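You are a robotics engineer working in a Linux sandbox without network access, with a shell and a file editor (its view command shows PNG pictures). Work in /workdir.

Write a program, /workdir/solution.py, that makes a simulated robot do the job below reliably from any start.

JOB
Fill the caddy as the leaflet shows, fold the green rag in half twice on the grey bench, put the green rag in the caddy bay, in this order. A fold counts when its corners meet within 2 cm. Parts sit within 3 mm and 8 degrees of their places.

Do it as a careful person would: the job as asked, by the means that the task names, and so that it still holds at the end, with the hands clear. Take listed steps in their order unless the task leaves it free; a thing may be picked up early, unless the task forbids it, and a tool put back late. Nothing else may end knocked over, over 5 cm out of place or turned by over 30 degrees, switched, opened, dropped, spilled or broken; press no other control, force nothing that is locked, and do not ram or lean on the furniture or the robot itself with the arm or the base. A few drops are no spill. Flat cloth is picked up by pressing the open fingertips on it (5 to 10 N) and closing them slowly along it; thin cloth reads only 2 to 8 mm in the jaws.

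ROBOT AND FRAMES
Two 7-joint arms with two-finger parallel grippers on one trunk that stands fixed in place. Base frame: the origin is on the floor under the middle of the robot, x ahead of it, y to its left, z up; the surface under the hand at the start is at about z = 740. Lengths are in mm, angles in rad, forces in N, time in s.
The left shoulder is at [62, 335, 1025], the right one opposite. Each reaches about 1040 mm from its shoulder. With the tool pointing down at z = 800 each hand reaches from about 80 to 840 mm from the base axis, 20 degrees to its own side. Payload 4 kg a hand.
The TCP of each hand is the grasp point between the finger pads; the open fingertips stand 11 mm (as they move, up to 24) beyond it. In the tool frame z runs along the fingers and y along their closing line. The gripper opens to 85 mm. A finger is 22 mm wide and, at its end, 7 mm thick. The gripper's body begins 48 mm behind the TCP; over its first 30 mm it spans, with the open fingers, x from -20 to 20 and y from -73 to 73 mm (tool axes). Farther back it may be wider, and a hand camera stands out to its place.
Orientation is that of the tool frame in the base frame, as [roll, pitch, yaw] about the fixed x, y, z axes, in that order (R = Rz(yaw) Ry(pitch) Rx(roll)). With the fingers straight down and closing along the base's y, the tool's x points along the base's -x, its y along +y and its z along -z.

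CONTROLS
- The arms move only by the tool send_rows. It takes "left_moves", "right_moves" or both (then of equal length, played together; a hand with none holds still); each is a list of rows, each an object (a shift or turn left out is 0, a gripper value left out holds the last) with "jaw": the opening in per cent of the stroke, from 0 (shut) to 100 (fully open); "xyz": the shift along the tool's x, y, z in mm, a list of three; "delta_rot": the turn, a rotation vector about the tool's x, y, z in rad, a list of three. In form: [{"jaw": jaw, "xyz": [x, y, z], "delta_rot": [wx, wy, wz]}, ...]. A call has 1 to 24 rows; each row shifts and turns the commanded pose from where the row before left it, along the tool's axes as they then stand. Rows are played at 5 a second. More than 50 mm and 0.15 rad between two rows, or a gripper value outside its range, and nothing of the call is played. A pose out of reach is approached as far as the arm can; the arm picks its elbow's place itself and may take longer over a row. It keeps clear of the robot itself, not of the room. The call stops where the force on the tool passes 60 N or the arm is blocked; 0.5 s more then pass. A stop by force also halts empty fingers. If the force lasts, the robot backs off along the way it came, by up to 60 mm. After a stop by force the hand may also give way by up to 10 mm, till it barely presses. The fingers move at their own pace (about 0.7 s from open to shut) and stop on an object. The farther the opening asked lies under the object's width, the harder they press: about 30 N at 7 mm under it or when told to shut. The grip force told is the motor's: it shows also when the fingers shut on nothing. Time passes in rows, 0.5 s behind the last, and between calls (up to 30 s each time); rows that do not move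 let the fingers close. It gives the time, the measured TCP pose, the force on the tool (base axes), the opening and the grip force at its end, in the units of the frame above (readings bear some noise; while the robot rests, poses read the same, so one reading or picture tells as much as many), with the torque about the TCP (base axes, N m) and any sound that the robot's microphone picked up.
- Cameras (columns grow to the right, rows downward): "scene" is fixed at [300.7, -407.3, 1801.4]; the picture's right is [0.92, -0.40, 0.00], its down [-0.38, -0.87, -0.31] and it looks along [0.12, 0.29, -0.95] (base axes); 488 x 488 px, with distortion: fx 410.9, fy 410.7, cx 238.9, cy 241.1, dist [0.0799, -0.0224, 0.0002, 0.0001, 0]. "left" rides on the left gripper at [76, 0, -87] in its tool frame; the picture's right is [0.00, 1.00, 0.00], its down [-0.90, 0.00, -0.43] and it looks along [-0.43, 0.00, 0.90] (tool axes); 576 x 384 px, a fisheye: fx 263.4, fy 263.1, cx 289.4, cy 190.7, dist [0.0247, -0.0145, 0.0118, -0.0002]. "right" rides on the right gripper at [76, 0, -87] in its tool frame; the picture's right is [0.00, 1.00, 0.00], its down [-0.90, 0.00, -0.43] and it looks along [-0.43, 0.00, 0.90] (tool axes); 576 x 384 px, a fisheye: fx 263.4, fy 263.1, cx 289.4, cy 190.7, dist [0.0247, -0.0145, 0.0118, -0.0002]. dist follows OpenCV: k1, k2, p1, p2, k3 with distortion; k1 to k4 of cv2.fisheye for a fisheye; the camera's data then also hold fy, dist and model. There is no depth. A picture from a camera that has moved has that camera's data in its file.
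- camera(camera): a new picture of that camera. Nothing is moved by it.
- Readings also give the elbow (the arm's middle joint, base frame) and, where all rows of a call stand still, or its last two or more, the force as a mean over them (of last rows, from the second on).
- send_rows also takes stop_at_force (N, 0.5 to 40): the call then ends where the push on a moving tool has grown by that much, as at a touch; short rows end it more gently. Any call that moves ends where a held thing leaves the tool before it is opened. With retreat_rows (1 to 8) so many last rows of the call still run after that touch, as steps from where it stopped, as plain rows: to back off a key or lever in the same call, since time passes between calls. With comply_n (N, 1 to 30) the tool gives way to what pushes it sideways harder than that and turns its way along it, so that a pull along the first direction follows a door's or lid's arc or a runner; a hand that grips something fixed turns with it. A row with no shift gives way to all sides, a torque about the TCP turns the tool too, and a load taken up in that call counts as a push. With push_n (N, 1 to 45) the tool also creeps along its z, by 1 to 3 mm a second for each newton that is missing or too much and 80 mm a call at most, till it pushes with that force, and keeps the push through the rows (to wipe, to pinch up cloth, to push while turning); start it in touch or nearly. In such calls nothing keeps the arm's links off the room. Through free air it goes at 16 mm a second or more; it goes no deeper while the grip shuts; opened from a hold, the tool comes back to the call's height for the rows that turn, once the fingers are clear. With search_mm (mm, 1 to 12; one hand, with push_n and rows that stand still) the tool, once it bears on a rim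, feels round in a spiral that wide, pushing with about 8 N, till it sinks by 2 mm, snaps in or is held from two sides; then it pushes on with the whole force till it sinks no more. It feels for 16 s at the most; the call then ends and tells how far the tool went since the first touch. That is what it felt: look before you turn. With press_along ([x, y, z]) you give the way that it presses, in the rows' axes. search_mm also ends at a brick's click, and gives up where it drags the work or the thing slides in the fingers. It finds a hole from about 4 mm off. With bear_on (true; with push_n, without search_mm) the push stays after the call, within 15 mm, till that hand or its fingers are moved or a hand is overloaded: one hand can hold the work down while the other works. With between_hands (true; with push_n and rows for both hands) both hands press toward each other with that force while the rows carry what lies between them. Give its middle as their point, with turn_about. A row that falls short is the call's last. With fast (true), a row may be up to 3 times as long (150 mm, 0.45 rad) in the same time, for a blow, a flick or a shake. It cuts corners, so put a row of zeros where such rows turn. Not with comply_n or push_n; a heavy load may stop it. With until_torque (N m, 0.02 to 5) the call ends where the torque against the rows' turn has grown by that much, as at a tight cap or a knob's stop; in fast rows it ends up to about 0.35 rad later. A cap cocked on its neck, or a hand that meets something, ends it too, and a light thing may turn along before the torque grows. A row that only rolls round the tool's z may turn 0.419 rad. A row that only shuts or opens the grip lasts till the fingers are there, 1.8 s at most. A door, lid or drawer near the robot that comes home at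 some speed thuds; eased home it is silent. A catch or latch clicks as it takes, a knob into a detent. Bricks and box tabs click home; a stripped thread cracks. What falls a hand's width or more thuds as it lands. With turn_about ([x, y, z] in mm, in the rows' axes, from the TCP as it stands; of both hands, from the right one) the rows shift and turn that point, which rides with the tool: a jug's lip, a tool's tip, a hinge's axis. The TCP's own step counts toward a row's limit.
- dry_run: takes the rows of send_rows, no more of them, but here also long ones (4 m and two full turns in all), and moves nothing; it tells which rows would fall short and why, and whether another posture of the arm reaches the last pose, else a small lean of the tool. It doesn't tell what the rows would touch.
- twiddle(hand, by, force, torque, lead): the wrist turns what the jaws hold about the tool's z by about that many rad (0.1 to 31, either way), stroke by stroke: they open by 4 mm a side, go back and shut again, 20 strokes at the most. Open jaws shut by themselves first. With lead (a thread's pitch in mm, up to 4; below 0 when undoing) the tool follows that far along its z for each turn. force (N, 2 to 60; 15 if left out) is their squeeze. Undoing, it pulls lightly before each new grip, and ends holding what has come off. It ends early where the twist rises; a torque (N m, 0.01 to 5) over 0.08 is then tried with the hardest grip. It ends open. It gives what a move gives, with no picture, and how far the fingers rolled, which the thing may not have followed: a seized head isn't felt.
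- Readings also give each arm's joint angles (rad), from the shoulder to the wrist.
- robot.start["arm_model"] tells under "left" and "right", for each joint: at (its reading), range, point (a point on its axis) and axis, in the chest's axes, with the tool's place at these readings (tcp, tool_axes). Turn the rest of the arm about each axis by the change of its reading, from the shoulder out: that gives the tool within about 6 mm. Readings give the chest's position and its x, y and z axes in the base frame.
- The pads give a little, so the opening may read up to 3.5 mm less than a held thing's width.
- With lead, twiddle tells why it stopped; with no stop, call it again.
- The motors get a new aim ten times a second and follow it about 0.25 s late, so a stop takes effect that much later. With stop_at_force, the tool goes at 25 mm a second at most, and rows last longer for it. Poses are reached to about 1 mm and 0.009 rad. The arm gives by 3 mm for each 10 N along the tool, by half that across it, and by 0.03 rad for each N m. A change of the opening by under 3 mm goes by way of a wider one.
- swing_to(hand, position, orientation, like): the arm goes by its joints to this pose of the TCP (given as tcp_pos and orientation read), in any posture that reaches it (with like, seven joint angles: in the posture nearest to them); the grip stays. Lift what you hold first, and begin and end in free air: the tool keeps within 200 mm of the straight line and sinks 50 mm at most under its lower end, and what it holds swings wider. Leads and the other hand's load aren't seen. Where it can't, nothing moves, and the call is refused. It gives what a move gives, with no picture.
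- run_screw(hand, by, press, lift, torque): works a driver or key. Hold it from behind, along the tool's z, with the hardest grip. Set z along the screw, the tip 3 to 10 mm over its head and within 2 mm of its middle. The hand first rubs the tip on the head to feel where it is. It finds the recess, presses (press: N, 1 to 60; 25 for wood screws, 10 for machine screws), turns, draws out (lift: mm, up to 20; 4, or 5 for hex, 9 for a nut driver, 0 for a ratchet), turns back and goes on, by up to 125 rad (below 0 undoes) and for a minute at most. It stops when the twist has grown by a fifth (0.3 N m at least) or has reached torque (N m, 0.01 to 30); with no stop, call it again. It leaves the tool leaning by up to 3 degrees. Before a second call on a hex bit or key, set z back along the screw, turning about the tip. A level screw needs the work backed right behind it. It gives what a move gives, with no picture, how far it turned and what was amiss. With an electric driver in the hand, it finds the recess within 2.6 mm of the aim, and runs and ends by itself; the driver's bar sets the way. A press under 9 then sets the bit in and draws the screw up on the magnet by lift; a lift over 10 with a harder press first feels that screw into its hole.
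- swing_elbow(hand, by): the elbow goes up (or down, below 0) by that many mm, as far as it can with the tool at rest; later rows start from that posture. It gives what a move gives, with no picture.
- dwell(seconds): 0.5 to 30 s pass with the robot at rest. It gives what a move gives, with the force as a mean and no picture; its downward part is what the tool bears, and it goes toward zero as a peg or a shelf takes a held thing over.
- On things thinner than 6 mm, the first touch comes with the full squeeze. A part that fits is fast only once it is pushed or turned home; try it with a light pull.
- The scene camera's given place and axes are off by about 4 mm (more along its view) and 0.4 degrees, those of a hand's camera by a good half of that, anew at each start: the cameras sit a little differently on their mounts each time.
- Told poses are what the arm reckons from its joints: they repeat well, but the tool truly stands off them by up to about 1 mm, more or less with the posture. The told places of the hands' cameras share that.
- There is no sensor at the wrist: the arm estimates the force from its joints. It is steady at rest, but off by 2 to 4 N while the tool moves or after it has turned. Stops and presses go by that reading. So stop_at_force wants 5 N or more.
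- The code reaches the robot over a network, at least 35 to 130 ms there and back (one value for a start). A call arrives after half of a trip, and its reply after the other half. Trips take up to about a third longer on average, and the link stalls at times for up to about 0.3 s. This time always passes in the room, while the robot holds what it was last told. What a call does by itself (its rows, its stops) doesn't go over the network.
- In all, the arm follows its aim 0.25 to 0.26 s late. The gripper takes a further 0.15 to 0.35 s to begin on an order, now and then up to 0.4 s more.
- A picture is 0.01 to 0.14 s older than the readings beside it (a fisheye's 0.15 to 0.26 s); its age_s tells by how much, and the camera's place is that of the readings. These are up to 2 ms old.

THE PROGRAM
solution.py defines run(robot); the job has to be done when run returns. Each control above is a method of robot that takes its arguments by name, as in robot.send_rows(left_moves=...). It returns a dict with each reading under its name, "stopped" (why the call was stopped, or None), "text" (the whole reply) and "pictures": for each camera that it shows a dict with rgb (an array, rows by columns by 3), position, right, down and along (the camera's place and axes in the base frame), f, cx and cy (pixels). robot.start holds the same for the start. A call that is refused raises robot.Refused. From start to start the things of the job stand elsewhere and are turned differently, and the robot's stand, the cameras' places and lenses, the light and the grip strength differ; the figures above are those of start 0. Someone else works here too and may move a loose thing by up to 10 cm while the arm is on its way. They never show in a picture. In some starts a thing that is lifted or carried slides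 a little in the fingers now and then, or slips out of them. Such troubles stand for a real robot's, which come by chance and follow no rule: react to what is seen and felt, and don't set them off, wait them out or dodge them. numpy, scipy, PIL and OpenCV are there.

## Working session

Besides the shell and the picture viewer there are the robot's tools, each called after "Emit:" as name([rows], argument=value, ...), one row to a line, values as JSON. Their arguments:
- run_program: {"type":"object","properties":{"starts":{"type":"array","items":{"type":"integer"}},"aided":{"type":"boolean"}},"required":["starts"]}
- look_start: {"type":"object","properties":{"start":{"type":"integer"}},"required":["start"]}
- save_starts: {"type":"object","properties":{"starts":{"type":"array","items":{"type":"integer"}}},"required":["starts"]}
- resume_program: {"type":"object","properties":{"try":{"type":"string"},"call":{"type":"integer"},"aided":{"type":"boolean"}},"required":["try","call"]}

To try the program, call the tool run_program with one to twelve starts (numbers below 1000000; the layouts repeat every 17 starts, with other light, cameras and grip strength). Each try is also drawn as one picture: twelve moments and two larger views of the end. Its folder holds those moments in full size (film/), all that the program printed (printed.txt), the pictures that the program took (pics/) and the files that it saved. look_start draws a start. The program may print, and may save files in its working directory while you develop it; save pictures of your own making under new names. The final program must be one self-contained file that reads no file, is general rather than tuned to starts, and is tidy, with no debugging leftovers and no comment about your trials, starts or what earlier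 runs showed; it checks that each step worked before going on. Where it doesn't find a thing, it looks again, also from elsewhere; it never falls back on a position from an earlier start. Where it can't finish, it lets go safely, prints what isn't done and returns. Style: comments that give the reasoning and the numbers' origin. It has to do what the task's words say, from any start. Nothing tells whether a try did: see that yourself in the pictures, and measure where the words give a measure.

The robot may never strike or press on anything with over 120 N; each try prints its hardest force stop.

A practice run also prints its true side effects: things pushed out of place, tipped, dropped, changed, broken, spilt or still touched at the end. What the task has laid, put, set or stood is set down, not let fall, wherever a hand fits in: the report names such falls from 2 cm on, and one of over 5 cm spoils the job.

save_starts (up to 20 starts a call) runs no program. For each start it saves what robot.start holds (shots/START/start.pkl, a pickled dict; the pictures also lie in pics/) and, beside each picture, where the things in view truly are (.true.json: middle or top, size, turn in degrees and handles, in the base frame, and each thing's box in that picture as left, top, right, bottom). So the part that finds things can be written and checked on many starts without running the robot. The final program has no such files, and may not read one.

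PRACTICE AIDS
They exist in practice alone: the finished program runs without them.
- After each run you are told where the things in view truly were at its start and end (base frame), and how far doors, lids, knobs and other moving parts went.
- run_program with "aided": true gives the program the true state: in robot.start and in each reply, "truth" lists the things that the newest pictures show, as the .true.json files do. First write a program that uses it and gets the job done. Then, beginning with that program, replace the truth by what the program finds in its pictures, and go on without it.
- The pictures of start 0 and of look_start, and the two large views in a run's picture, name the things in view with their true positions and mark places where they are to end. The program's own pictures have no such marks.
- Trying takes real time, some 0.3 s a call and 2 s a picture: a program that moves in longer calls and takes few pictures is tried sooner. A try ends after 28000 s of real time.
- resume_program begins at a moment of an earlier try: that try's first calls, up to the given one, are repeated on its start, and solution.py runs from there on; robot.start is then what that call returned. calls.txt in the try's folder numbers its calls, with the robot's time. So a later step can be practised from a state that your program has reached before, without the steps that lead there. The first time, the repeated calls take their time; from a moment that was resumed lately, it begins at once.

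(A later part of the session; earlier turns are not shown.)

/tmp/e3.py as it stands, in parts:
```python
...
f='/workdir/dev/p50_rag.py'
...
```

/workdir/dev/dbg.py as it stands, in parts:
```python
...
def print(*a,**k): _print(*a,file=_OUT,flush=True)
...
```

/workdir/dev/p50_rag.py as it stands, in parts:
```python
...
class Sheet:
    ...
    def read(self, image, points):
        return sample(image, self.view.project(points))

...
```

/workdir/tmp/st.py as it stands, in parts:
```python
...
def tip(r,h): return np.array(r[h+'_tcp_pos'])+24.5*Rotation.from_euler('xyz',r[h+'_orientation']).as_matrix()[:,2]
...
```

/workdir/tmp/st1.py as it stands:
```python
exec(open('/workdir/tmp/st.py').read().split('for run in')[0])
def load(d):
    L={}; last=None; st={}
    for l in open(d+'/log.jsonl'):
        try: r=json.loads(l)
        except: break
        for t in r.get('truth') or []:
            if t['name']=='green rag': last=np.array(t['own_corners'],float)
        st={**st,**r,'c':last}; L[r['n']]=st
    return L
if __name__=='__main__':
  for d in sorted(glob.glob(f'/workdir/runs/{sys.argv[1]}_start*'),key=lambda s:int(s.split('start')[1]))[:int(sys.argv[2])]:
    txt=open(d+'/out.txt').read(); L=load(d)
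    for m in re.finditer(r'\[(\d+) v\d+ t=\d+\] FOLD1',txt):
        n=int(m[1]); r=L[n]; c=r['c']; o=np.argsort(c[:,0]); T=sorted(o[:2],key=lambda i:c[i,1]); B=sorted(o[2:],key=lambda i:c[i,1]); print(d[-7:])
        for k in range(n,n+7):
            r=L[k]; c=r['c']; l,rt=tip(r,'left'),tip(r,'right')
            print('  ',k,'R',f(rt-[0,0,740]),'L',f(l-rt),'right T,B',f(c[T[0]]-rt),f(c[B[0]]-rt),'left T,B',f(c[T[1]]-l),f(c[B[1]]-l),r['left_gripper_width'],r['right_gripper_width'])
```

```bash
cd /workdir/dev; cat p40_parts.py
```

```text
# ------------------------------------------------------- filling the caddy

class Grasp:
    """A way to hold a part across its axis.

    The tool leans by `lean` from the axis, and its fingertips stand `depth`
    beyond the axis point `height` above the foot.
    """

    def __init__(self, part, height, depth, lean):
        self.part, self.height, self.depth, self.lean = part, height, depth, lean
        self.width = 2 * part.shape.radius

    def pose(self, foot, axis, side):
        R = axes_along(axis) @ tool_down(side, self.lean)
        return foot + self.height * axis + (self.depth - finger_length(self.width)) * R[:, 2], R

    def lowest(self, foot, axis, side):
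        """Height of the lowest corner of the opened fingertips."""
        R = self.pose(foot, axis, side)[1]
        return (foot[2] + self.height * axis[2] + self.depth * R[2, 2]
                - np.abs(R[2, :2]) @ [11, self.width / 2 + 15])


def along_pads(R):
    """The way up that runs along the pads, and so past what is between them."""
    return unit(UP - R[2, 1] * R[:, 1])


class PartWork:
    """Puts the parts into their holes with the right hand."""

    # Where the pads meet each part's axis: on its full width, and clear of the 18 mm deep holes.
    HEIGHTS = {"bottle": 37.0, "brush": 90.0, "cup": 39.0, "jar": 33.0}
    PLAY = 16.0  # the fingers open so much wider than the part
    SIDES = np.arange(24) * np.pi / 12

    def __init__(self, rig, site):
        self.rig, self.site, self.hand = rig, site, rig.right
        self.grasp = None
        self.held = None  # foot and axis of the held part in the tool frame

    # -- planning

    def room_at(self, grasp, foot, axis, side):
        """A mark for a pose of the hand: its clearance there and just above, or -inf."""
        hand, (p, R) = self.hand, grasp.pose(foot, axis, side)
        lifts = (0, 35, 80)
        ease = min(hand.ease(p + z * UP, R) for z in lifts)
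        if ease < 0.08:
            return -np.inf
        balls = hand.balls(p, R, grasp.width + self.PLAY, laden=False)
        # Setting a part upright later swings what is far from the fingers.
        balls[:, 3] += 0.08 * np.clip(np.linalg.norm(balls[:, :3] - p, axis=1) - 100, 0, 200)
        gap = self.rig.room.gap(balls[40:], [grasp.part.name])[0]  # fingertips are kept up by their depth
        for z in lifts:
            if gap > 1:
                gap = min(gap, self.rig.gap({hand: balls + [*z * along_pads(R), 0]}, [grasp.part.name, "bench", "deck"])[0])
        return min(gap, 14) + 3 * min(ease, 0.5) if gap > 1 else -np.inf

    def best_side(self, grasp, foot, axis, ground):
        """The roomiest side for a grasp whose fingertips stay above a ground, as (mark, side)."""
        sides = [side for side in angle_of(axis) + self.SIDES if grasp.lowest(foot, axis, side) > ground]
        return max([(-np.inf, 0.0)] + [(self.room_at(grasp, foot, axis, side), side) for side in sides])

    def choose(self, part, leans, places):
        """The first grasp with good room at the part and at one of the places, else the roomiest.

        A place is (foot, axis, height of its ground). Gives the grasp, its side and the place.
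        """
        ground = part.foot[2] - part.shape.radius * norm(part.axis[:2]) + 1
        best = (0, None)
        for lean, depth in itertools.product(leans, (11, 7, 3) + (1,) * (part.name == "brush")):
            grasp = Grasp(part, self.height(part), depth, lean)
            mark, side = self.best_side(grasp, part.foot, part.axis, ground)
            for place in places:
                if mark > best[0]:
                    both = min(mark, self.best_side(grasp, *place)[0])
                    best = (both, (grasp, side, place)) if both > best[0] else best
                if best[0] > 7:
                    return best[1]
        return best[1]

    def slot(self, part):
        caddy = self.site.caddy
        return caddy.seat(part.name), UP, caddy.hole(part.name)[2] + 3

    def stands(self, part):
        """Places to stand a part up on the bench; the brush does not stand by itself."""
        spots = self.site.free_spots(part.foot)
        spots = spots[np.linalg.norm(spots - part.foot, axis=1) > 60 * (part.tilt < 0.06)]
        return [(spot, UP, BENCH + 3) for spot in spots[::len(spots) // 20 + 1]] * (part.name != "brush")

    def beds(self, part):
        """Places to lay a part down, crosswise to the arm: only so can it be stood up from there."""
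        spots = self.site.free_spots(np.array([560, -370, BENCH]))[:120:8]
        grasps = [Grasp(part, self.height(part), 1, lean) for lean in (0.9, -0.9, 1.35, -1.35)]
        for spot, side in itertools.product(spots, (1.6, -1.6, 2.1, -2.1)):
            way = heading(self.hand.bearing(spot) + side)
            bed = (spot + part.shape.radius * UP - part.shape.height / 2 * way, way, BENCH + 1)
            goal = self.slot(part) if part.name == "brush" else (spot, UP, BENCH + 3)
            lying = np.linspace([*bed[0], 0], [*bed[0] + part.shape.height * way, 0], 8)
            if self.rig.room.gap(lying, ["bench", part.name])[0] > part.shape.radius + 15 and any(
                    all(self.best_side(grasp, *place)[0] > 6 for place in (bed, goal)) for grasp in grasps):
                yield bed

    def height(self, part):
        """Off the middle, a part that does not stand would swing between the pads."""
        height = self.HEIGHTS[part.name.split()[-1]]
        return height if part.tilt < 0.06 or part.name == "brush" else min(height, 0.6 * part.shape.height)

    def plan(self, part):
        """Straight into the hole if the part stands; else it is first stood up on the bench.

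        Gives the grasp, its side, and the place on the bench if there is one.
        """
        leans = sorted(np.arange(-1.65, 1.7, 0.15), key=abs)
        if part.tilt < 0.06 or part.name == "brush":
            choice = self.choose(part, leans, [self.slot(part)])
            if choice:
                return (*choice[:2], None)
        choice = self.choose(part, leans[:17], self.stands(part))
        if not choice and part.tilt > 1:
            leans = [way * (np.pi / 2 + off) for off in (0, 0.25, -0.25, 0.5, -0.5, 0.7) for way in (1, -1)]
            choice = self.choose(part, leans, list(itertools.islice(self.beds(part), 8)))
        if not choice:
            raise Trouble(f"the hand finds no room to move the {part.name}")
        return choice

    # -- moves

    def creep(self, p, R, step):
        """Go straight to a pose in short rows; tells whether a touch ended that.

        The force reading jumps where the joints change their way, so a touch has to repeat itself.
        """
        last = None
        for _ in range(5):
            if not self.hand.go(Goal(p, R, speed=5 * step), touching=list(self.site.solids), stop_at_force=6):
                return False
            if last is not None and norm(self.hand.p - last) < 1.5:
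                break
            last, step = self.hand.p, min(step, 2)
        return True

    def put_at(self, p, R):
        """A short move, with what it misses made up for: poses are reached to only 1 mm."""
        for _ in range(2):
            if norm(p - self.hand.p) > 0.3:
                self.hand.go(Goal(p, R, speed=70), touching=list(self.site.solids))

    def lift(self, by):
        self.hand.go(Goal(self.hand.p + by * UP, speed=60), touching=list(self.site.solids))

    def check(self, part):
        """Measure a part again from close by."""
        slack = [4, 4, 0.01, 1e-4, 1e-4] if part.tilt < 0.06 else [2, 2, 2, 0.04, 0.04]
        views = [self.hand.look()]
        seen, foot, axis = max((part.refine(views, part.foot, axes_along(part.axis), slack, reaches)
                                for reaches in ((7, 4, 2.5), (3, 2.5))), key=lambda find: find[0])
        if seen < 0.22:
            raise Trouble(f"the {part.name} is not where it was")
        part.foot, part.axis = foot, axis

    def pick(self, grasp, side):
        hand, part, self.grasp = self.hand, grasp.part, grasp
        p, R = grasp.pose(part.foot, part.axis, side)
        top = max(part.foot[2], part.foot[2] + part.shape.height * part.axis[2]) + part.shape.radius
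        above = (top + 5 - grasp.lowest(part.foot, part.axis, side)) * along_pads(R)
        hand.travel(Goal(p + above, R), jaw=grasp.width + self.PLAY)
        self.check(part)
        p, R = grasp.pose(part.foot, part.axis, side)
        self.put_at(p + above, R)
        if self.creep(p, R, 5) and norm(hand.p - p) > 4:
            raise Trouble(f"the fingers met something beside the {part.name}")
        self.put_at(p, R)
        hand.grip(0)
        if not self.gripping():
            raise Trouble(f"the fingers missed the {part.name}")
        # The jaws have centred the part and set it square to themselves.
        flat = np.array([1, 0, 1])
        point = (part.foot + grasp.height * part.axis - hand.p) @ hand.R * flat
        axis = unit(part.axis @ hand.R * flat)
        self.hold(point - grasp.height * axis, axis)
        self.site.solids.pop(part.name)
        self.lift(28)

    def gripping(self):
        """The pads give, so the opening may read up to 3.5 mm under the part's width."""
        return -4 < self.hand.width - self.grasp.width < 2.5

    def hold(self, foot, axis):
        self.held, shape = (foot, axis), self.grasp.part.shape
        heights = np.linspace(shape.radius, shape.height - shape.radius, 6)
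        self.hand.load = np.column_stack([foot + heights[:, None] * axis, np.full(6, 1.2 * shape.radius)])

    foot = property(lambda self: self.hand.p + self.hand.R @ self.held[0])

    def carrying(self, foot, axis, side):
        """The hand's pose that brings the part, as it really is held, to a place."""
        R = self.grasp.pose(foot, axis, side)[1]
        R = turn(np.cross(R @ self.held[1], axis)) @ R
        return foot - R @ self.held[0], R

    def release(self):
        hand, part = self.hand, self.grasp.part
        if self.held:
            part.foot, part.axis = self.foot, hand.R @ self.held[1]
        hand.grip(self.grasp.width + self.PLAY - 4)
        self.grasp, self.held, hand.load = None, None, np.empty((0, 4))
        top = part.foot[2] + part.shape.height * max(part.axis[2], 0) + part.shape.radius
        self.lift(max(top + 15 - hand.tip[2], 5))
        self.site.note(part)

    def lower(self, place, side, beyond):
        """Carry the part over a place (foot, axis) and lower it till it touches."""
        foot, axis = place
        self.hand.travel(Goal(*self.carrying(foot + 35 * UP, axis, side)))
        if not self.gripping():
            raise Trouble(f"the {self.grasp.part.name} has slipped")
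        self.creep(*self.carrying(foot - beyond * UP, axis, side), 2)

    def set_down(self, foot, axis, ground):
        self.lower((foot, axis), self.best_side(self.grasp, foot, axis, ground)[1], 8)
        self.release()

    def gauge(self):
        """Measure how the part sits in the fingers: it may have slid down or swung between the pads.

        One view leaves its distance open, so its foot is first set on the bay's plain floor.
        """
        hand, grasp, bay = self.hand, self.grasp, self.site.caddy.bay
        self.lower((bay, UP), self.best_side(grasp, bay, UP, bay[2])[1], 10)
        pads, pivot = hand.R[:, 1], self.foot + grasp.height * UP
        poses = [(turn(pads * angle), at_height(pivot + shift * np.cross(UP, pads), bay[2]))
                 for angle in np.arange(-0.4, 0.41, 0.01) for shift in np.arange(-7, 7.1, 0.5)]
        poses = [(R, t - R[:, 2] * [1, 1, 0] * (pivot[2] - bay[2]) / R[2, 2]) for R, t in poses]
        R, foot = poses[np.argmax(sharpness(hand.look(), grasp.part.shape, poses, pads))]
        self.hold((foot - hand.p) @ hand.R, R[:, 2] @ hand.R)
        self.lift(10)

    def insert(self):
        """The holes are only 1 mm wider than the parts, whose feet are chamfered by 1.5 mm.

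        So the first aim is by sight; after a miss the grasp is measured and the hole is felt for.
        """
        hand, site, part = self.hand, self.site, self.grasp.part
        side = self.best_side(self.grasp, *self.slot(part))[1]
        halfway = BENCH + (Caddy.DECK + Caddy.FLOOR) / 2

        def over(height, off=0):
            return self.carrying(site.caddy.hole(part.name) + height * UP + off, UP, side)

        for offsets in ([0], [0], 1.3 * spokes(side + np.arange(4) * np.pi / 2)):
            hand.travel(Goal(*over(30)))
            if not self.gripping() or not site.track_caddy(hand.look()):
                raise Trouble(f"the {part.name} or the caddy is not where it was")
            for off in offsets:
                if not self.creep(*over(6, off), 4):
                    self.put_at(*over(6, off))
                    self.creep(*over(-26, off), 1.6)
                # Feeling round would swing the long brush between the pads.
                if halfway < self.foot[2] < BENCH + Caddy.DECK + 2 and part.name != "brush":
                    self.rig.send({hand: [{}] * 3}, push_n=8, search_mm=3,
                                  press_along=(-UP @ hand.R).tolist())
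                if self.foot[2] < halfway:
                    return self.release()
                self.lift(over(7)[0][2] - hand.p[2] if len(offsets) > 1 else 25)
            if len(offsets) == 1:
                self.gauge()
        raise Trouble(f"the {part.name} does not go into its hole")

    def deliver(self):
        """Insert the held part; after a failure, find the caddy anew and try once more."""
        try:
            self.insert()
        except Trouble as trouble:
            if not self.gripping():
                raise
            print(f"trying again: {trouble}")
            self.lift(30)
            self.site.find_caddy()
            self.insert()

    def let_go(self):
        """Free the hand after a failure: what it still holds is set down on the bench."""
        if self.held and self.gripping():
            part = self.grasp.part
            self.lift(25)
            for place in itertools.chain(self.stands(part), self.beds(part)):
                if self.best_side(self.grasp, *place)[0] > 3:
                    with contextlib.suppress(Blocked):
                        return self.set_down(*place)
            self.creep(self.hand.p + (BENCH - self.foot[2]) * UP, None, 3)
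        if self.grasp:
            self.release()

    def move(self, part):
        """Take a part one step on; tells whether it then sits in its hole."""
        if part.foot is None:
            raise Trouble(f"the {part.name} is not in view")
        if part.tilt < 0.12 and norm(part.foot - self.site.caddy.seat(part.name)) < 4:
            return True
        grasp, side, place = self.plan(part)
        self.pick(grasp, side)
        if place:
            self.set_down(*place)
            return False
        self.deliver()
        return self.site.seated(part, self.hand.look()) or self.site.seated(
            part, self.hand.view(part.middle, 280, self.hand.bearing(part.foot) + np.array([0.7, 0, -0.7])))

    def fill(self):
        """All parts in the leaflet's order. Whenever things have changed, they are looked at anew."""
        site = self.site
        site.find_parts()
        for part in site.parts:
            for _ in range(6):
                try:
                    if part.name in site.filled or self.move(part):
                        break
                except Trouble as trouble:
                    print(f"trying again: {trouble}")
                    self.let_go()
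                site.find_parts()
            else:
                raise Trouble(f"the {part.name} is not in its hole")
            site.filled.append(part.name)

    def review(self):
        """See that all parts still sit in their holes; one that the rag has swept out is put back."""
        site, doubtful = self.site, [part for part in self.site.parts if part.name in self.site.filled]
        site.retreat()
        for side in (0, 1.2, -1.2):  # the parts hide one another
            deck = site.caddy.point(-100, 0, Caddy.DECK)
            view = self.hand.view(deck, 300, self.hand.bearing(deck) + side * np.array([1, 0.6, 0]))
            if not site.track_caddy(view):
                raise Trouble("the caddy is not where it was")
            doubtful = [part for part in doubtful if not site.seated(part, view)]
            if not doubtful:
                break
        site.filled = [name for name in site.filled if name not in [part.name for part in doubtful]]
        if len(site.filled) < len(site.parts):
            self.fill()
```

```bash
cd /workdir; export OMP_NUM_THREADS=1; grep -h "leant" runs/05[6-9]*/out.txt runs/06*/out.txt | cut -c1-200; grep -l "leant" runs/05[6-9]*/out.txt runs/06*/out.txt; python3 - <<'EOF'
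exec(open('/workdir/tmp/st1.py').read().split("if __name__")[0])
L=load('/workdir/runs/061_start75')
for k in range(84,96):
    r=L[k]; print(k,r['control'],r['args'],'L',f(tip(r,'left')),np.round(r['left_orientation'],2),f(np.array(r['left_elbow'])),'R',f(tip(r,'right')),np.round(r['right_orientation'],2),f(np.array(r['right_elbow'])),r['right_gripper_width'])
print({k:v for k,v in L[91].items() if not k.startswith(('left_','right_','truth','c'))})
EOF
```

```text
  !91 ['the right wrist leant on something, up to 8 N: ']
runs/061_start75/out.txt
84 send_rows {} L (588,421,757) [-3. -0.  2.] (372,350,1306) R (587,102,758) [-3.  0.  2.] (384,-117,1189) 2.2
85 send_rows {} L (617,421,752) [-3. -0.  2.] (388,349,1288) R (617,102,754) [-3.  0.  2.] (395,-110,1153) 2.2
86 send_rows {} L (617,423,753) [-3. -0.  2.] (387,349,1288) R (617,100,753) [-3.  0.  2.] (396,-112,1154) 32.6
87 send_rows {} L (617,422,753) [-3. -0.  2.] (387,349,1288) R (617,100,825) [ 3. -0.  2.] (383,-119,1193) 32.6
88 send_rows {} L (617,423,752) [-3. -0.  2.] (387,349,1288) R (439,137,986) [-3. -0.  1.] (258,-122,1332) 59.9
89 dwell {'seconds': 0.5} L (617,422,753) [-3. -0.  2.] (387,349,1288) R (439,138,987) [-3. -0.  1.] (258,-121,1332) 60.3
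90 camera {'camera': 'right'} L (617,422,753) [-3. -0.  2.] (387,349,1288) R (439,138,987) [-3. -0.  1.] (258,-121,1332) 60.3
91 send_rows {} L (617,422,753) [-3. -0.  2.] (387,349,1288) R (446,278,740) [ 3. -0.  1.] (283,  2,1155) 48.5
92 send_rows {'push_n': 6.5} L (617,422,753) [-3. -0.  2.] (387,349,1288) R (447,279,739) [-3. -0.  1.] (283,  2,1154) 48.5
93 send_rows {'push_n': 6.5} L (617,422,753) [-3. -0.  2.] (387,349,1288) R (447,279,742) [-3. -0.  1.] (283,  2,1155) 2.2
94 send_rows {} L (617,422,753) [-3. -0.  2.] (387,349,1288) R (446,278,756) [-3. -0.  1.] (282,  0,1162) 2.2
95 send_rows {} L (617,422,753) [-3. -0.  2.] (387,349,1288) R (446,278,755) [-3. -0.  1.] (282,  0,1162) 2.2
{'stopped': None, "left joints allow a turn about the tool's z of": [5.236, -2.269], 'n': 91, 'real': 341.0, 'args': {}, 'right hand out of reach, approached as far as the arm can': 'row 1', "right joints allow a turn about the tool's z of": [2.793, -3.665], 'taken': '', 'stopped in row 7 (left hand)': "the force on the tool changed by as much as was asked; the commanded pose now lies on the row's line, as far along as the tool got", 'the right wrist leant on something, up to 8 N': ''}
```

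```bash
cd /workdir/dev; grep -n "measures" p50_rag.py; sed -n '/# -- folding/,$p' p50_rag.py; cat p60_run.py
```

```text
733:        self.measures = (line if line is None else (line - end) @ e - 46 - LINE * (not hemmed), breadth)
802:        self.measures = (long, short, filled)
806:            raise Trouble(f"in the bay the rag measures {long:.0f} by {short:.0f} mm")
811:        self.measures += (lengthwise, sideways)
    # -- folding

    def fold_once(self):
        """Lift the flat cloth by its middle line: the halves hang side by side."""
        self.tries, hang = 0, RAG / 2 - self.PLEAT
        self.lay_out(hang, self.site.front + 55 + hang, self.high + self.JUT - self.INSET)
        self.let_go(self.left, self.right, sweep=2 * UP + 40 * AHEAD, width=26)

    def half(self):
        """The once-folded rag: sheet, middle, and the way along the crease."""
        sheet = self.see(self.site.front + 130, self.high - 100, 300, room=600)
        middle, axis, long, short, filled = sheet.rectangle()
        e = axis * np.sign(axis[1])
        if not (RAG - 35 < long < RAG + 10 and RAG / 2 - 16 < short < RAG / 2 + 11 and filled > 0.87):
            raise Trouble(f"the first fold came out {long:.0f} by {short:.0f} mm")
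        # The crease's round takes 3.5 mm. Corners miss by twice what the breadth is off beyond that.
        if any(abs(sheet.breadth(middle + y * e, np.cross(e, UP)) - (RAG / 2 - 3.5)) > 5.5 for y in (-120, 0, 95)):
            raise Trouble("the first fold's corners do not meet")
        return sheet, middle, e

    def slanted(self, point, way, slant, askew=0.0, slack=0.0, jaw=None, speed=90):
        """The goal that brings the tip of the left hand's lower pad to a point.

        The wrist is tipped by `slant` along a way, and by `askew` in the plane of
        the pads. If the arm cannot take that, the latter may be `slack` off.
        """
        width = jaw or 0.0
        for more in sorted(np.arange(-slack, slack + 0.01, 0.03), key=abs):
            R = join_pose(toward(-way, slant), angle_of(way) - np.pi / 2) @ turn([0, askew + more, 0])
            p = point - R @ [0, -width / 2, finger_length(width)]
            if self.left.ease(p, R) > 0.04 + 0.04 * bool(slack):
                return Goal(p, R, jaw, speed)
        raise Blocked(f"the left hand cannot reach {np.round(point)}")

    def take_overhang(self, edge, out, askew=0.0):
        """Grip the cloth that juts over the bench at `edge`, one finger from below; gives the slant.

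        On the bench a fingertip rides over the lowest layer; here it gets under all.
        The fingers lie as level as the arm allows, or the upper one drags the top layer along.
        """
        left, jut = self.left, (edge[1] - self.high) / out[1]
        origin = at_height(edge + (11 * np.sin(askew) - jut) * out, BENCH)  # a pad is 22 mm wide
        under = -45  # the lower pad then passes beneath an edge that droops

        def goal(y, z, slant, slack, speed=50, jaw=80):
            return self.slanted(origin + y * out + z * UP, out, slant, askew, slack, jaw, speed)

        left.raise_elbow()
        for slant, slack in [(slant, 0.0) for slant in np.arange(1.45, 0.9, -0.05)] + [(0.9, 0.9)]:
            with contextlib.suppress(Blocked):
                approach = [goal(jut + 24, 170, 0.9, 0.9, 200), goal(jut + 24, 30, slant, 0.9, 200),
                            goal(jut + 24, under, slant, 0.9, 100)]
                closing = [goal(7, under, slant, slack)]
                closing += [goal(5, 2, slant, slack, jaw=jaw) for jaw in np.linspace(80, 0, 11)]
                self.rig.rows({left: approach + closing}, ["bench"])
                left.go(*approach)
                break
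        else:
            raise Trouble("the hand cannot get at the rag's end")
        left.go(*closing, touching=["bench"])
        left.grip(0)
        if not self.HELD < left.width < self.BUNCH:
            raise Trouble(f"the grip on the rag's end reads {left.width:.1f} mm")
        return slant

    def fold_again(self):
        """Carry the half's left end over onto the right one; gives that end and the way from it.

        It is first drawn out so far that the new crease comes to jut over the
        bench's side: only there can all four layers be gripped as they lie.
        """
        left = self.left
        sheet, middle, e = self.half()
        n = np.cross(e, UP)  # from the free edges to the crease
        free, taken = (sheet.near_corner(middle + way * RAG / 2 * e - RAG / 4 * n, way * e, n) for way in (-1, 1))
        hemmed, end = sheet.hemmed(free + 25 * n, free + 135 * n), sheet.rim(free + 48 * n, -e)
        # Held 48 mm from the free edges, their corners are too short to flop over.
        self.take_overhang(end + RAG * e, e)
        across, length = (left.tip - taken) @ n, (left.tip - end) @ e
        origin = at_height(left.tip + e * (self.high - left.tip[1]) / e[1], BENCH)

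        def at(x, y, z, slant):
            return self.slanted(origin + x * n + y * e + z * UP, e, slant, slack=0.9)

        drawn = length - RAG / 2 + self.CREASE_JUT  # cloth between the bench's side and the fingers
        left.go(at(0, 15, 35, 0.7), at(0, 0.7 * drawn, 0.66 * drawn, 0.3), at(0, self.CREASE_JUT + 28, 120, 0.1),
                at(0, self.CREASE_JUT, 120, 0.0), touching=["bench"])
        sheet = Sheet(left.look())
        free = sheet.near_corner(origin + (drawn - length) * e - across * n, -e, n)
        end = sheet.rim(free + 48 * n, -e)
        origin = at_height(end, BENCH) + (across - 48) * n + (RAG - length) * e
        # The far corner hangs and lands first. Coming down from its side unrolls it.
        left.go(at(16, 88, 100, -0.3), at(30, 40, 62, -0.8), at(21, 14, 40, -0.9), at(-1, 8, 32, -0.9),
                at(-1, 3, 17, -0.9), touching=["bench"])
        self.slip_off(left)
        sheet = self.see(self.site.front + 130, self.high - 50, 280, room=600, z=BENCH + 5)
        # The top layer's first line tells where that layer ends, whatever lies under it.
        line = sheet.pale_line(end - 20 * n + (CELL - LINE / 2 + LINE * (not hemmed) + 6) * e, e, 13)
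        breadth = max(sheet.breadth(end + (RAG / 4 - 48) * n + y * e, n) for y in (25, 70))
        self.measures = (line if line is None else (line - end) @ e - 46 - LINE * (not hemmed), breadth)
        if line is None or breadth > RAG / 2 + 12:
            raise Trouble("the second fold's corners do not meet")
        return sheet.border(end + (RAG / 4 - 48) * n, -e, 40), e

    def fold(self):
        self.spread()
        self.fold_once()
        return self.fold_again()

    # -- stowing

    def bay_path(self, hang, askews=(0.2, 0.3, 0.1, 0.0, 0.4, 0.5)):
        """Down behind the bay's wall, over it and across the bay, the rag trailing: way, askew and goals.

        The hand keeps one attitude, as each turn in the cloth's plane skews the layers.
        """
        caddy = self.site.caddy
        ways = sorted((heading(caddy.yaw + k * np.pi / 2) for k in (1, -1)), key=lambda u: -u @ heading(0.4))
        stops = [(-160, hang + 45), (-160, hang + 12), (-85, hang + 5), (-40, hang - 22), (15, 48),
                 (hang - RAG / 4 - 14, 15)]
        for slack, way, askew in itertools.product((0.0, 0.9), ways, askews):
            with contextlib.suppress(Blocked):
                goals = [self.slanted(caddy.bay + x * way + z * UP, way, 0.0, askew, slack) for x, z in stops]
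                if min(self.rig.gap({self.left: self.left.balls(goal.p, goal.R, 32, laden=False)}, ["bay"])[0]
                       for goal in goals) > 3:
                    return way, askew, goals
        raise Trouble("the hand does not fit into the bay")

    def carry(self, hang, askew):
        """Bring the hanging rag before the bay, and see that the caddy is still there."""
        left, site, waiting = self.left, self.site, Goal(self.left.p, self.left.R)
        left.load = np.array([(x, 0, Hand.SHUT + hang - 22, 22) for x in range(-60, 61, 30)], float)
        try:
            left.travel(self.bay_path(hang, [askew])[2][0])
            if not site.track_caddy(left.look()):
                left.travel(waiting)
                site.find_caddy()
                self.make_room(600)
                left.travel(self.bay_path(hang, [askew])[2][0])
        finally:
            left.load = np.empty((0, 4))

    def stow(self, end, out):
        """Take the folded rag by its last crease and lay it in the bay; gives the way it was drawn."""
        left = self.left
        askew = self.bay_path(RAG / 2 - self.CREASE_JUT)[1]
        # The crease droops, and so seems nearer in a picture than it is.
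        slant = self.take_overhang(end + RAG / 2 * out, out, askew)
        hang = (left.tip - end) @ out
        # It is reared up about its free end, so that it stays over the bench if it slips.
        foot = left.tip - hang * out
        left.go(*[self.slanted(foot + (hang + 12 * rise) * (np.cos(rise) * out + np.sin(rise) * UP), out,
                               min(1.5 - rise, slant), askew, 0.9) for rise in (0.4, 0.8, 1.2, 1.5)],
                touching=["bench"])
        if not self.FIRM < left.width < self.BUNCH / 2:
            raise Trouble("the rag is slipping")
        left.go(left.shifted(60 * UP, 120))
        self.carry(hang, askew)
        way, _, goals = self.bay_path(hang, [askew])
        left.go(*goals, touching=["bay"])
        self.let_go(left, sweep=36 * way + 24 * UP)
        return way

    def check_stowed(self, way):
        """See that the rag lies flat in the bay and that no layer stands out from under the top one."""
        caddy, n = self.site.caddy, np.cross(way, UP)
        sheet = Sheet(self.left.view(caddy.bay, 270, (0.0, -0.7, 0.7)), caddy.bay[2] + 5)
        middle, _, long, short, filled = sheet.rectangle()
        self.measures = (long, short, filled)
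        if not caddy.covers(sheet.outline, 4).all():
            raise Trouble("the rag is not all in the bay")
        if not (short > RAG / 2 - 18 and long < RAG / 2 + 13 and filled > 0.86):
            raise Trouble(f"in the bay the rag measures {long:.0f} by {short:.0f} mm")
        end = sheet.border(middle - RAG / 4 * way - 48 * n, -way)
        line = sheet.pale_line(end + 54 * way, way, 14)
        lengthwise = np.inf if line is None else (line - end) @ way - (CELL - LINE / 2)
        sideways = max(sheet.breadth(middle - y * way, n) for y in (30, 50)) - (RAG / 2 - LINE)
        self.measures += (lengthwise, sideways)
        if np.hypot(max(lengthwise, 0), max(sideways, 0)) > 16:  # a pale hem may hide 4 mm more
            raise Trouble("in the bay the rag's corners do not meet")

    def fold_and_stow(self):
        self.check_stowed(self.stow(*self.fold()))


# ------------------------------------------------------------------ the job

def persist(site, step, let_go, tries):
    """Do a step. After a trouble the hands are freed, the caddy is sought and the step is begun anew."""
    for tries_left in reversed(range(tries)):
        try:
            return step()
        except Trouble as trouble:
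            with contextlib.suppress(Trouble):
                let_go()
                site.retreat()
            if not tries_left or site.rig.readings["clock"] > PATIENCE:
                raise
            print(f"trying again: {trouble}")
            if site.caddy:
                with contextlib.suppress(Trouble):
                    site.find_caddy()


def run(robot):
    rig = Rig(robot)
    site = Site(rig)
    parts, rag = PartWork(rig, site), RagWork(rig, site)
    steps = (("find the bench and the caddy", site.survey, site.retreat, 4),
             ("clear the rag off the caddy", rag.pull_clear, rag.recover, 4),
             ("fill the caddy", parts.fill, parts.let_go, 2),
             ("fold the rag twice and put it in the bay", rag.fold_and_stow, rag.recover, 20),
             ("check the filled caddy", parts.review, parts.let_go, 3))
    for i, (_, *step) in enumerate(steps):
        try:
            persist(site, *step)
        except Trouble as trouble:
            print(f"not done, as {trouble}: " + "; ".join(name for name, *_ in steps[i:]))
            return
    site.retreat()
    print("done")
```

```bash
cd /workdir/dev; wc -l p*.py; cat mk.sh; cat p10_geom.py p60_run.py
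```

```text
   200 p10_geom.py
   360 p20_motion.py
   239 p30_sight.py
   191 p35_things.py
   214 p38_site.py
   346 p40_parts.py
   816 p50_rag.py
   811 p50_test.py
    38 p60_run.py
  3215 total
#!/bin/bash
cd /workdir/dev; cat "$@" > ../solution.py; python3 -c "import ast;ast.parse(open('/workdir/solution.py').read())"
import contextlib
import functools
import itertools

import cv2
import numpy as np
from scipy import ndimage
from scipy.optimize import least_squares
from scipy.spatial.transform import Rotation

AHEAD, LEFT, UP = np.eye(3)
BENCH = 740.0  # height of the bench top, as the task tells it
PATIENCE = 3000.0  # after so many seconds nothing is begun anew


# ---------------------------------------------------------------- geometry

def unit(v):
    v = np.asarray(v, float)
    return v / max(np.linalg.norm(v), 1e-12)


def norm(v):
    return float(np.linalg.norm(v))


def wrap(angle):
    return (angle + np.pi) % (2 * np.pi) - np.pi


def heading(angle):
    return np.array([np.cos(angle), np.sin(angle), 0.0])


def angle_of(v):
    return float(np.arctan2(v[1], v[0]))


def at_height(p, z):
    return np.array([p[0], p[1], z], float)


def turn(rotvec):
    return cv2.Rodrigues(np.asarray(rotvec, float))[0]


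def rotvec_of(R):
    return Rotation.from_matrix(R).as_rotvec()


def tool_down(side, lean=0.0, roll=0.0):
    """Tool axes with the fingers down and the camera towards heading `side`.

    `lean` tips the wrist towards the camera's side, `roll` towards tool y.
    """
    x = heading(side)
    R = np.column_stack([x, np.cross(-UP, x), -UP])
    return R @ turn([0, -lean, 0]) @ turn([roll, 0, 0])


class View:
    """One picture with its lens model."""

    def __init__(self, pic, mount=np.zeros(6)):
        self.rgb = np.ascontiguousarray(pic["rgb"])
        self.h, self.w = self.rgb.shape[:2]
        u, _, vt = np.linalg.svd(np.column_stack([pic["right"], pic["down"], pic["along"]]))
        self.told = np.array(pic["position"], float), u @ vt
        self.remount(mount)
        self.f = np.array([pic["f"], pic.get("fy", pic["f"])], float)
        self.c = np.array([pic["cx"], pic["cy"]], float)
        self.fisheye = pic.get("model") == "fisheye"
        self.k = np.array(pic.get("dist", np.zeros(5)), float)
        # 1 where the room shows: inside the lens's circle and not behind the robot.
        self.clear = (cv2.blur(self.rgb.max(2), (5, 5)) > 3).astype(np.float32)

    def remount(self, mount):
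        """Correct the told place by a shift and a turn in the camera's own axes."""
        pos, R = self.told
        self.pos, self.R = pos + R @ mount[:3], R @ turn(mount[3:])

    def _bend(self, t):
        k, s = self.k, t * t
        if self.fisheye:
            return t * (1 + s * (k[0] + s * (k[1] + s * (k[2] + s * k[3]))))
        return t * (1 + s * (k[0] + s * (k[1] + s * k[4])))

    def project(self, points):
        q = (np.asarray(points, float) - self.pos) @ self.R
        r = np.maximum(np.hypot(q[..., 0], q[..., 1]), 1e-9)
        t = np.minimum(np.arctan2(r, q[..., 2]), 1.6 if self.fisheye else 1.1)
        t = self._bend(t if self.fisheye else np.tan(t))
        return q[..., :2] * (t / r)[..., None] * self.f + self.c

    def rays(self, pixels):
        m = (np.asarray(pixels, float) - self.c) / self.f
        r = np.maximum(np.hypot(m[..., 0], m[..., 1]), 1e-9)
        t = r.copy()
        for _ in range(6):
            t = t * r / self._bend(t)
        t = t if self.fisheye else np.arctan(t)
        d = np.concatenate([m * (np.sin(t) / r)[..., None], np.cos(t)[..., None]], -1)
        return d @ self.R.T

    def on_plane(self, pixels, z):
        d = self.rays(pixels)
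        return self.pos + d * ((z - self.pos[2]) / np.minimum(d[..., 2], -1e-3))[..., None]

    def hide(self, balls, margin=10):
        """Mark what balls (x, y, z, radius) cover, and a margin (px) round it."""
        for ball in balls:
            ray = ball[:3] - self.pos
            if ray @ self.R[:, 2] > 0.35 * norm(ray) and norm(ray) > 1.5 * ball[3]:
                radius = self.f[0] * np.arcsin(ball[3] / norm(ray)) + margin
                cv2.circle(self.clear, self.project(ball[:3]).astype(int).tolist(), int(radius), 0, -1)

    def smooth(self):
        return cv2.GaussianBlur(self.rgb.astype(np.float32), (0, 0), 0.7)

    def tone(self):
        """Colour against the bench's: log ratios red/green and blue/green, and log brightness.

        Cast and exposure differ from camera to camera and the light falls off
        across the bench, so brightness is taken against the bench nearby.
        """
        red, green, blue = np.moveaxis(np.log(self.smooth + 40), 2, 0)
        tone = np.dstack([red - green, blue - green, (red + green + blue) / 3])
        spots = self.on_plane(np.dstack(np.meshgrid(np.arange(0, self.w, 4), np.arange(0, self.h, 4))), BENCH)
        small = tone[::4, ::4]
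        bench = (np.abs(spots[..., :2] - [540, -120]) < [190, 500]).all(2) & (self.clear[::4, ::4] > 0)
        grey = np.array([0, 0, 5.1])
        for within in ([0.13, 0.16, 0.6], [0.06, 0.07, 0.45], [0.04, 0.05, 0.35]):
            like = bench & (np.abs(small - grey) < within).all(2)
            grey = np.median(small[like], axis=0) if like.sum() > 30 else grey
        weight = like.astype(np.float32)
        light = cv2.GaussianBlur(weight * (small[..., 2] - grey[2]), (0, 0), 12)
        light /= cv2.GaussianBlur(weight, (0, 0), 12) + 0.01
        tone[..., 2] -= cv2.resize(light, (self.w, self.h))
        return (tone - grey).astype(np.float32)


def sample(image, pixels):
    """Bilinear values of an image at an array of (column, row) places."""
    pixels = np.asarray(pixels, np.float32)
    flat = pixels.reshape(-1, 2)
    width = 1024  # cv2.remap takes no map side of 32767 or more
    padded = np.zeros(((len(flat) // width + 1) * width, 2), np.float32)
    padded[:len(flat)] = flat
    out = cv2.remap(image, padded.reshape(-1, width, 2), None, cv2.INTER_LINEAR)
    out = out.reshape((-1,) + image.shape[2:])[:len(flat)]
    return out.reshape(pixels.shape[:-1] + image.shape[2:])


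class Arm:
    """Kinematics of one arm from the model that the robot tells."""

    def __init__(self, model, chest, chest_axes):
        C = np.array(chest_axes, float).T
        self.q0 = np.array(model["at"], float)
        self.range = np.array(model["range"], float)
        self.points = np.array(model["point"], float) @ C.T + chest
        self.axes = np.array([unit(a) for a in model["axis"]]) @ C.T
        self.tcp = C @ np.array(model["tcp"], float) + chest
        u, _, vt = np.linalg.svd(C @ np.array(model["tool_axes"], float).T)
        self.tool = u @ vt

    def forward(self, q):
        """TCP, tool axes, and each joint's point and axis."""
        R, t = np.eye(3), np.zeros(3)
        points, axes = np.empty((7, 3)), np.empty((7, 3))
        for i in range(7):
            points[i], axes[i] = R @ self.points[i] + t, R @ self.axes[i]
            step = turn(axes[i] * (q[i] - self.q0[i]))
            R, t = step @ R, step @ (t - points[i]) + points[i]
        return R @ self.tcp + t, R @ self.tool, points, axes

    def solve(self, p, R, q, upright=0.0, steps=40):
        """Joint angles near q for a pose, or None.

        With `upright` the spare freedom is used to raise the elbow.
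        """
        q = np.array(q, float)
        low, high = self.range[:, 0] + 0.04, self.range[:, 1] - 0.04
        for i in range(steps):
            at, axes_at, points, axes = self.forward(q)
            error = np.concatenate([(p - at) / 300, cv2.Rodrigues(R @ axes_at.T)[0].ravel()])
            free = upright if i < steps - 8 else 0.0
            if norm(error) < 1e-3 and not free:
                return q
            J = np.vstack([np.cross(axes, at - points).T / 300, axes.T])
            inverse = J.T @ np.linalg.inv(J @ J.T + 1e-3 * np.eye(6))
            dq = inverse @ error
            if free:
                rise = np.zeros(7)
                rise[:3] = np.cross(axes[:3], points[3] - points[:3])[:, 2] / 300
                dq += free * (np.eye(7) - inverse @ J) @ rise
            q = np.clip(q + dq * min(1.0, 0.4 / max(np.abs(dq).max(), 1e-9)), low, high)
        return None


# ------------------------------------------------------------------ the job

def persist(site, step, let_go, tries):
    """Do a step. After a trouble the hands are freed, the caddy is sought and the step is begun anew."""
    for tries_left in reversed(range(tries)):
        try:
            return step()
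        except Trouble as trouble:
            with contextlib.suppress(Trouble):
                let_go()
                site.retreat()
            if not tries_left or site.rig.readings["clock"] > PATIENCE:
                raise
            print(f"trying again: {trouble}")
            if site.caddy:
                with contextlib.suppress(Trouble):
                    site.find_caddy()


def run(robot):
    rig = Rig(robot)
    site = Site(rig)
    parts, rag = PartWork(rig, site), RagWork(rig, site)
    steps = (("find the bench and the caddy", site.survey, site.retreat, 4),
             ("clear the rag off the caddy", rag.pull_clear, rag.recover, 4),
             ("fill the caddy", parts.fill, parts.let_go, 2),
             ("fold the rag twice and put it in the bay", rag.fold_and_stow, rag.recover, 20),
             ("check the filled caddy", parts.review, parts.let_go, 3))
    for i, (_, *step) in enumerate(steps):
        try:
            persist(site, *step)
        except Trouble as trouble:
            print(f"not done, as {trouble}: " + "; ".join(name for name, *_ in steps[i:]))
            return
    site.retreat()
    print("done")
```

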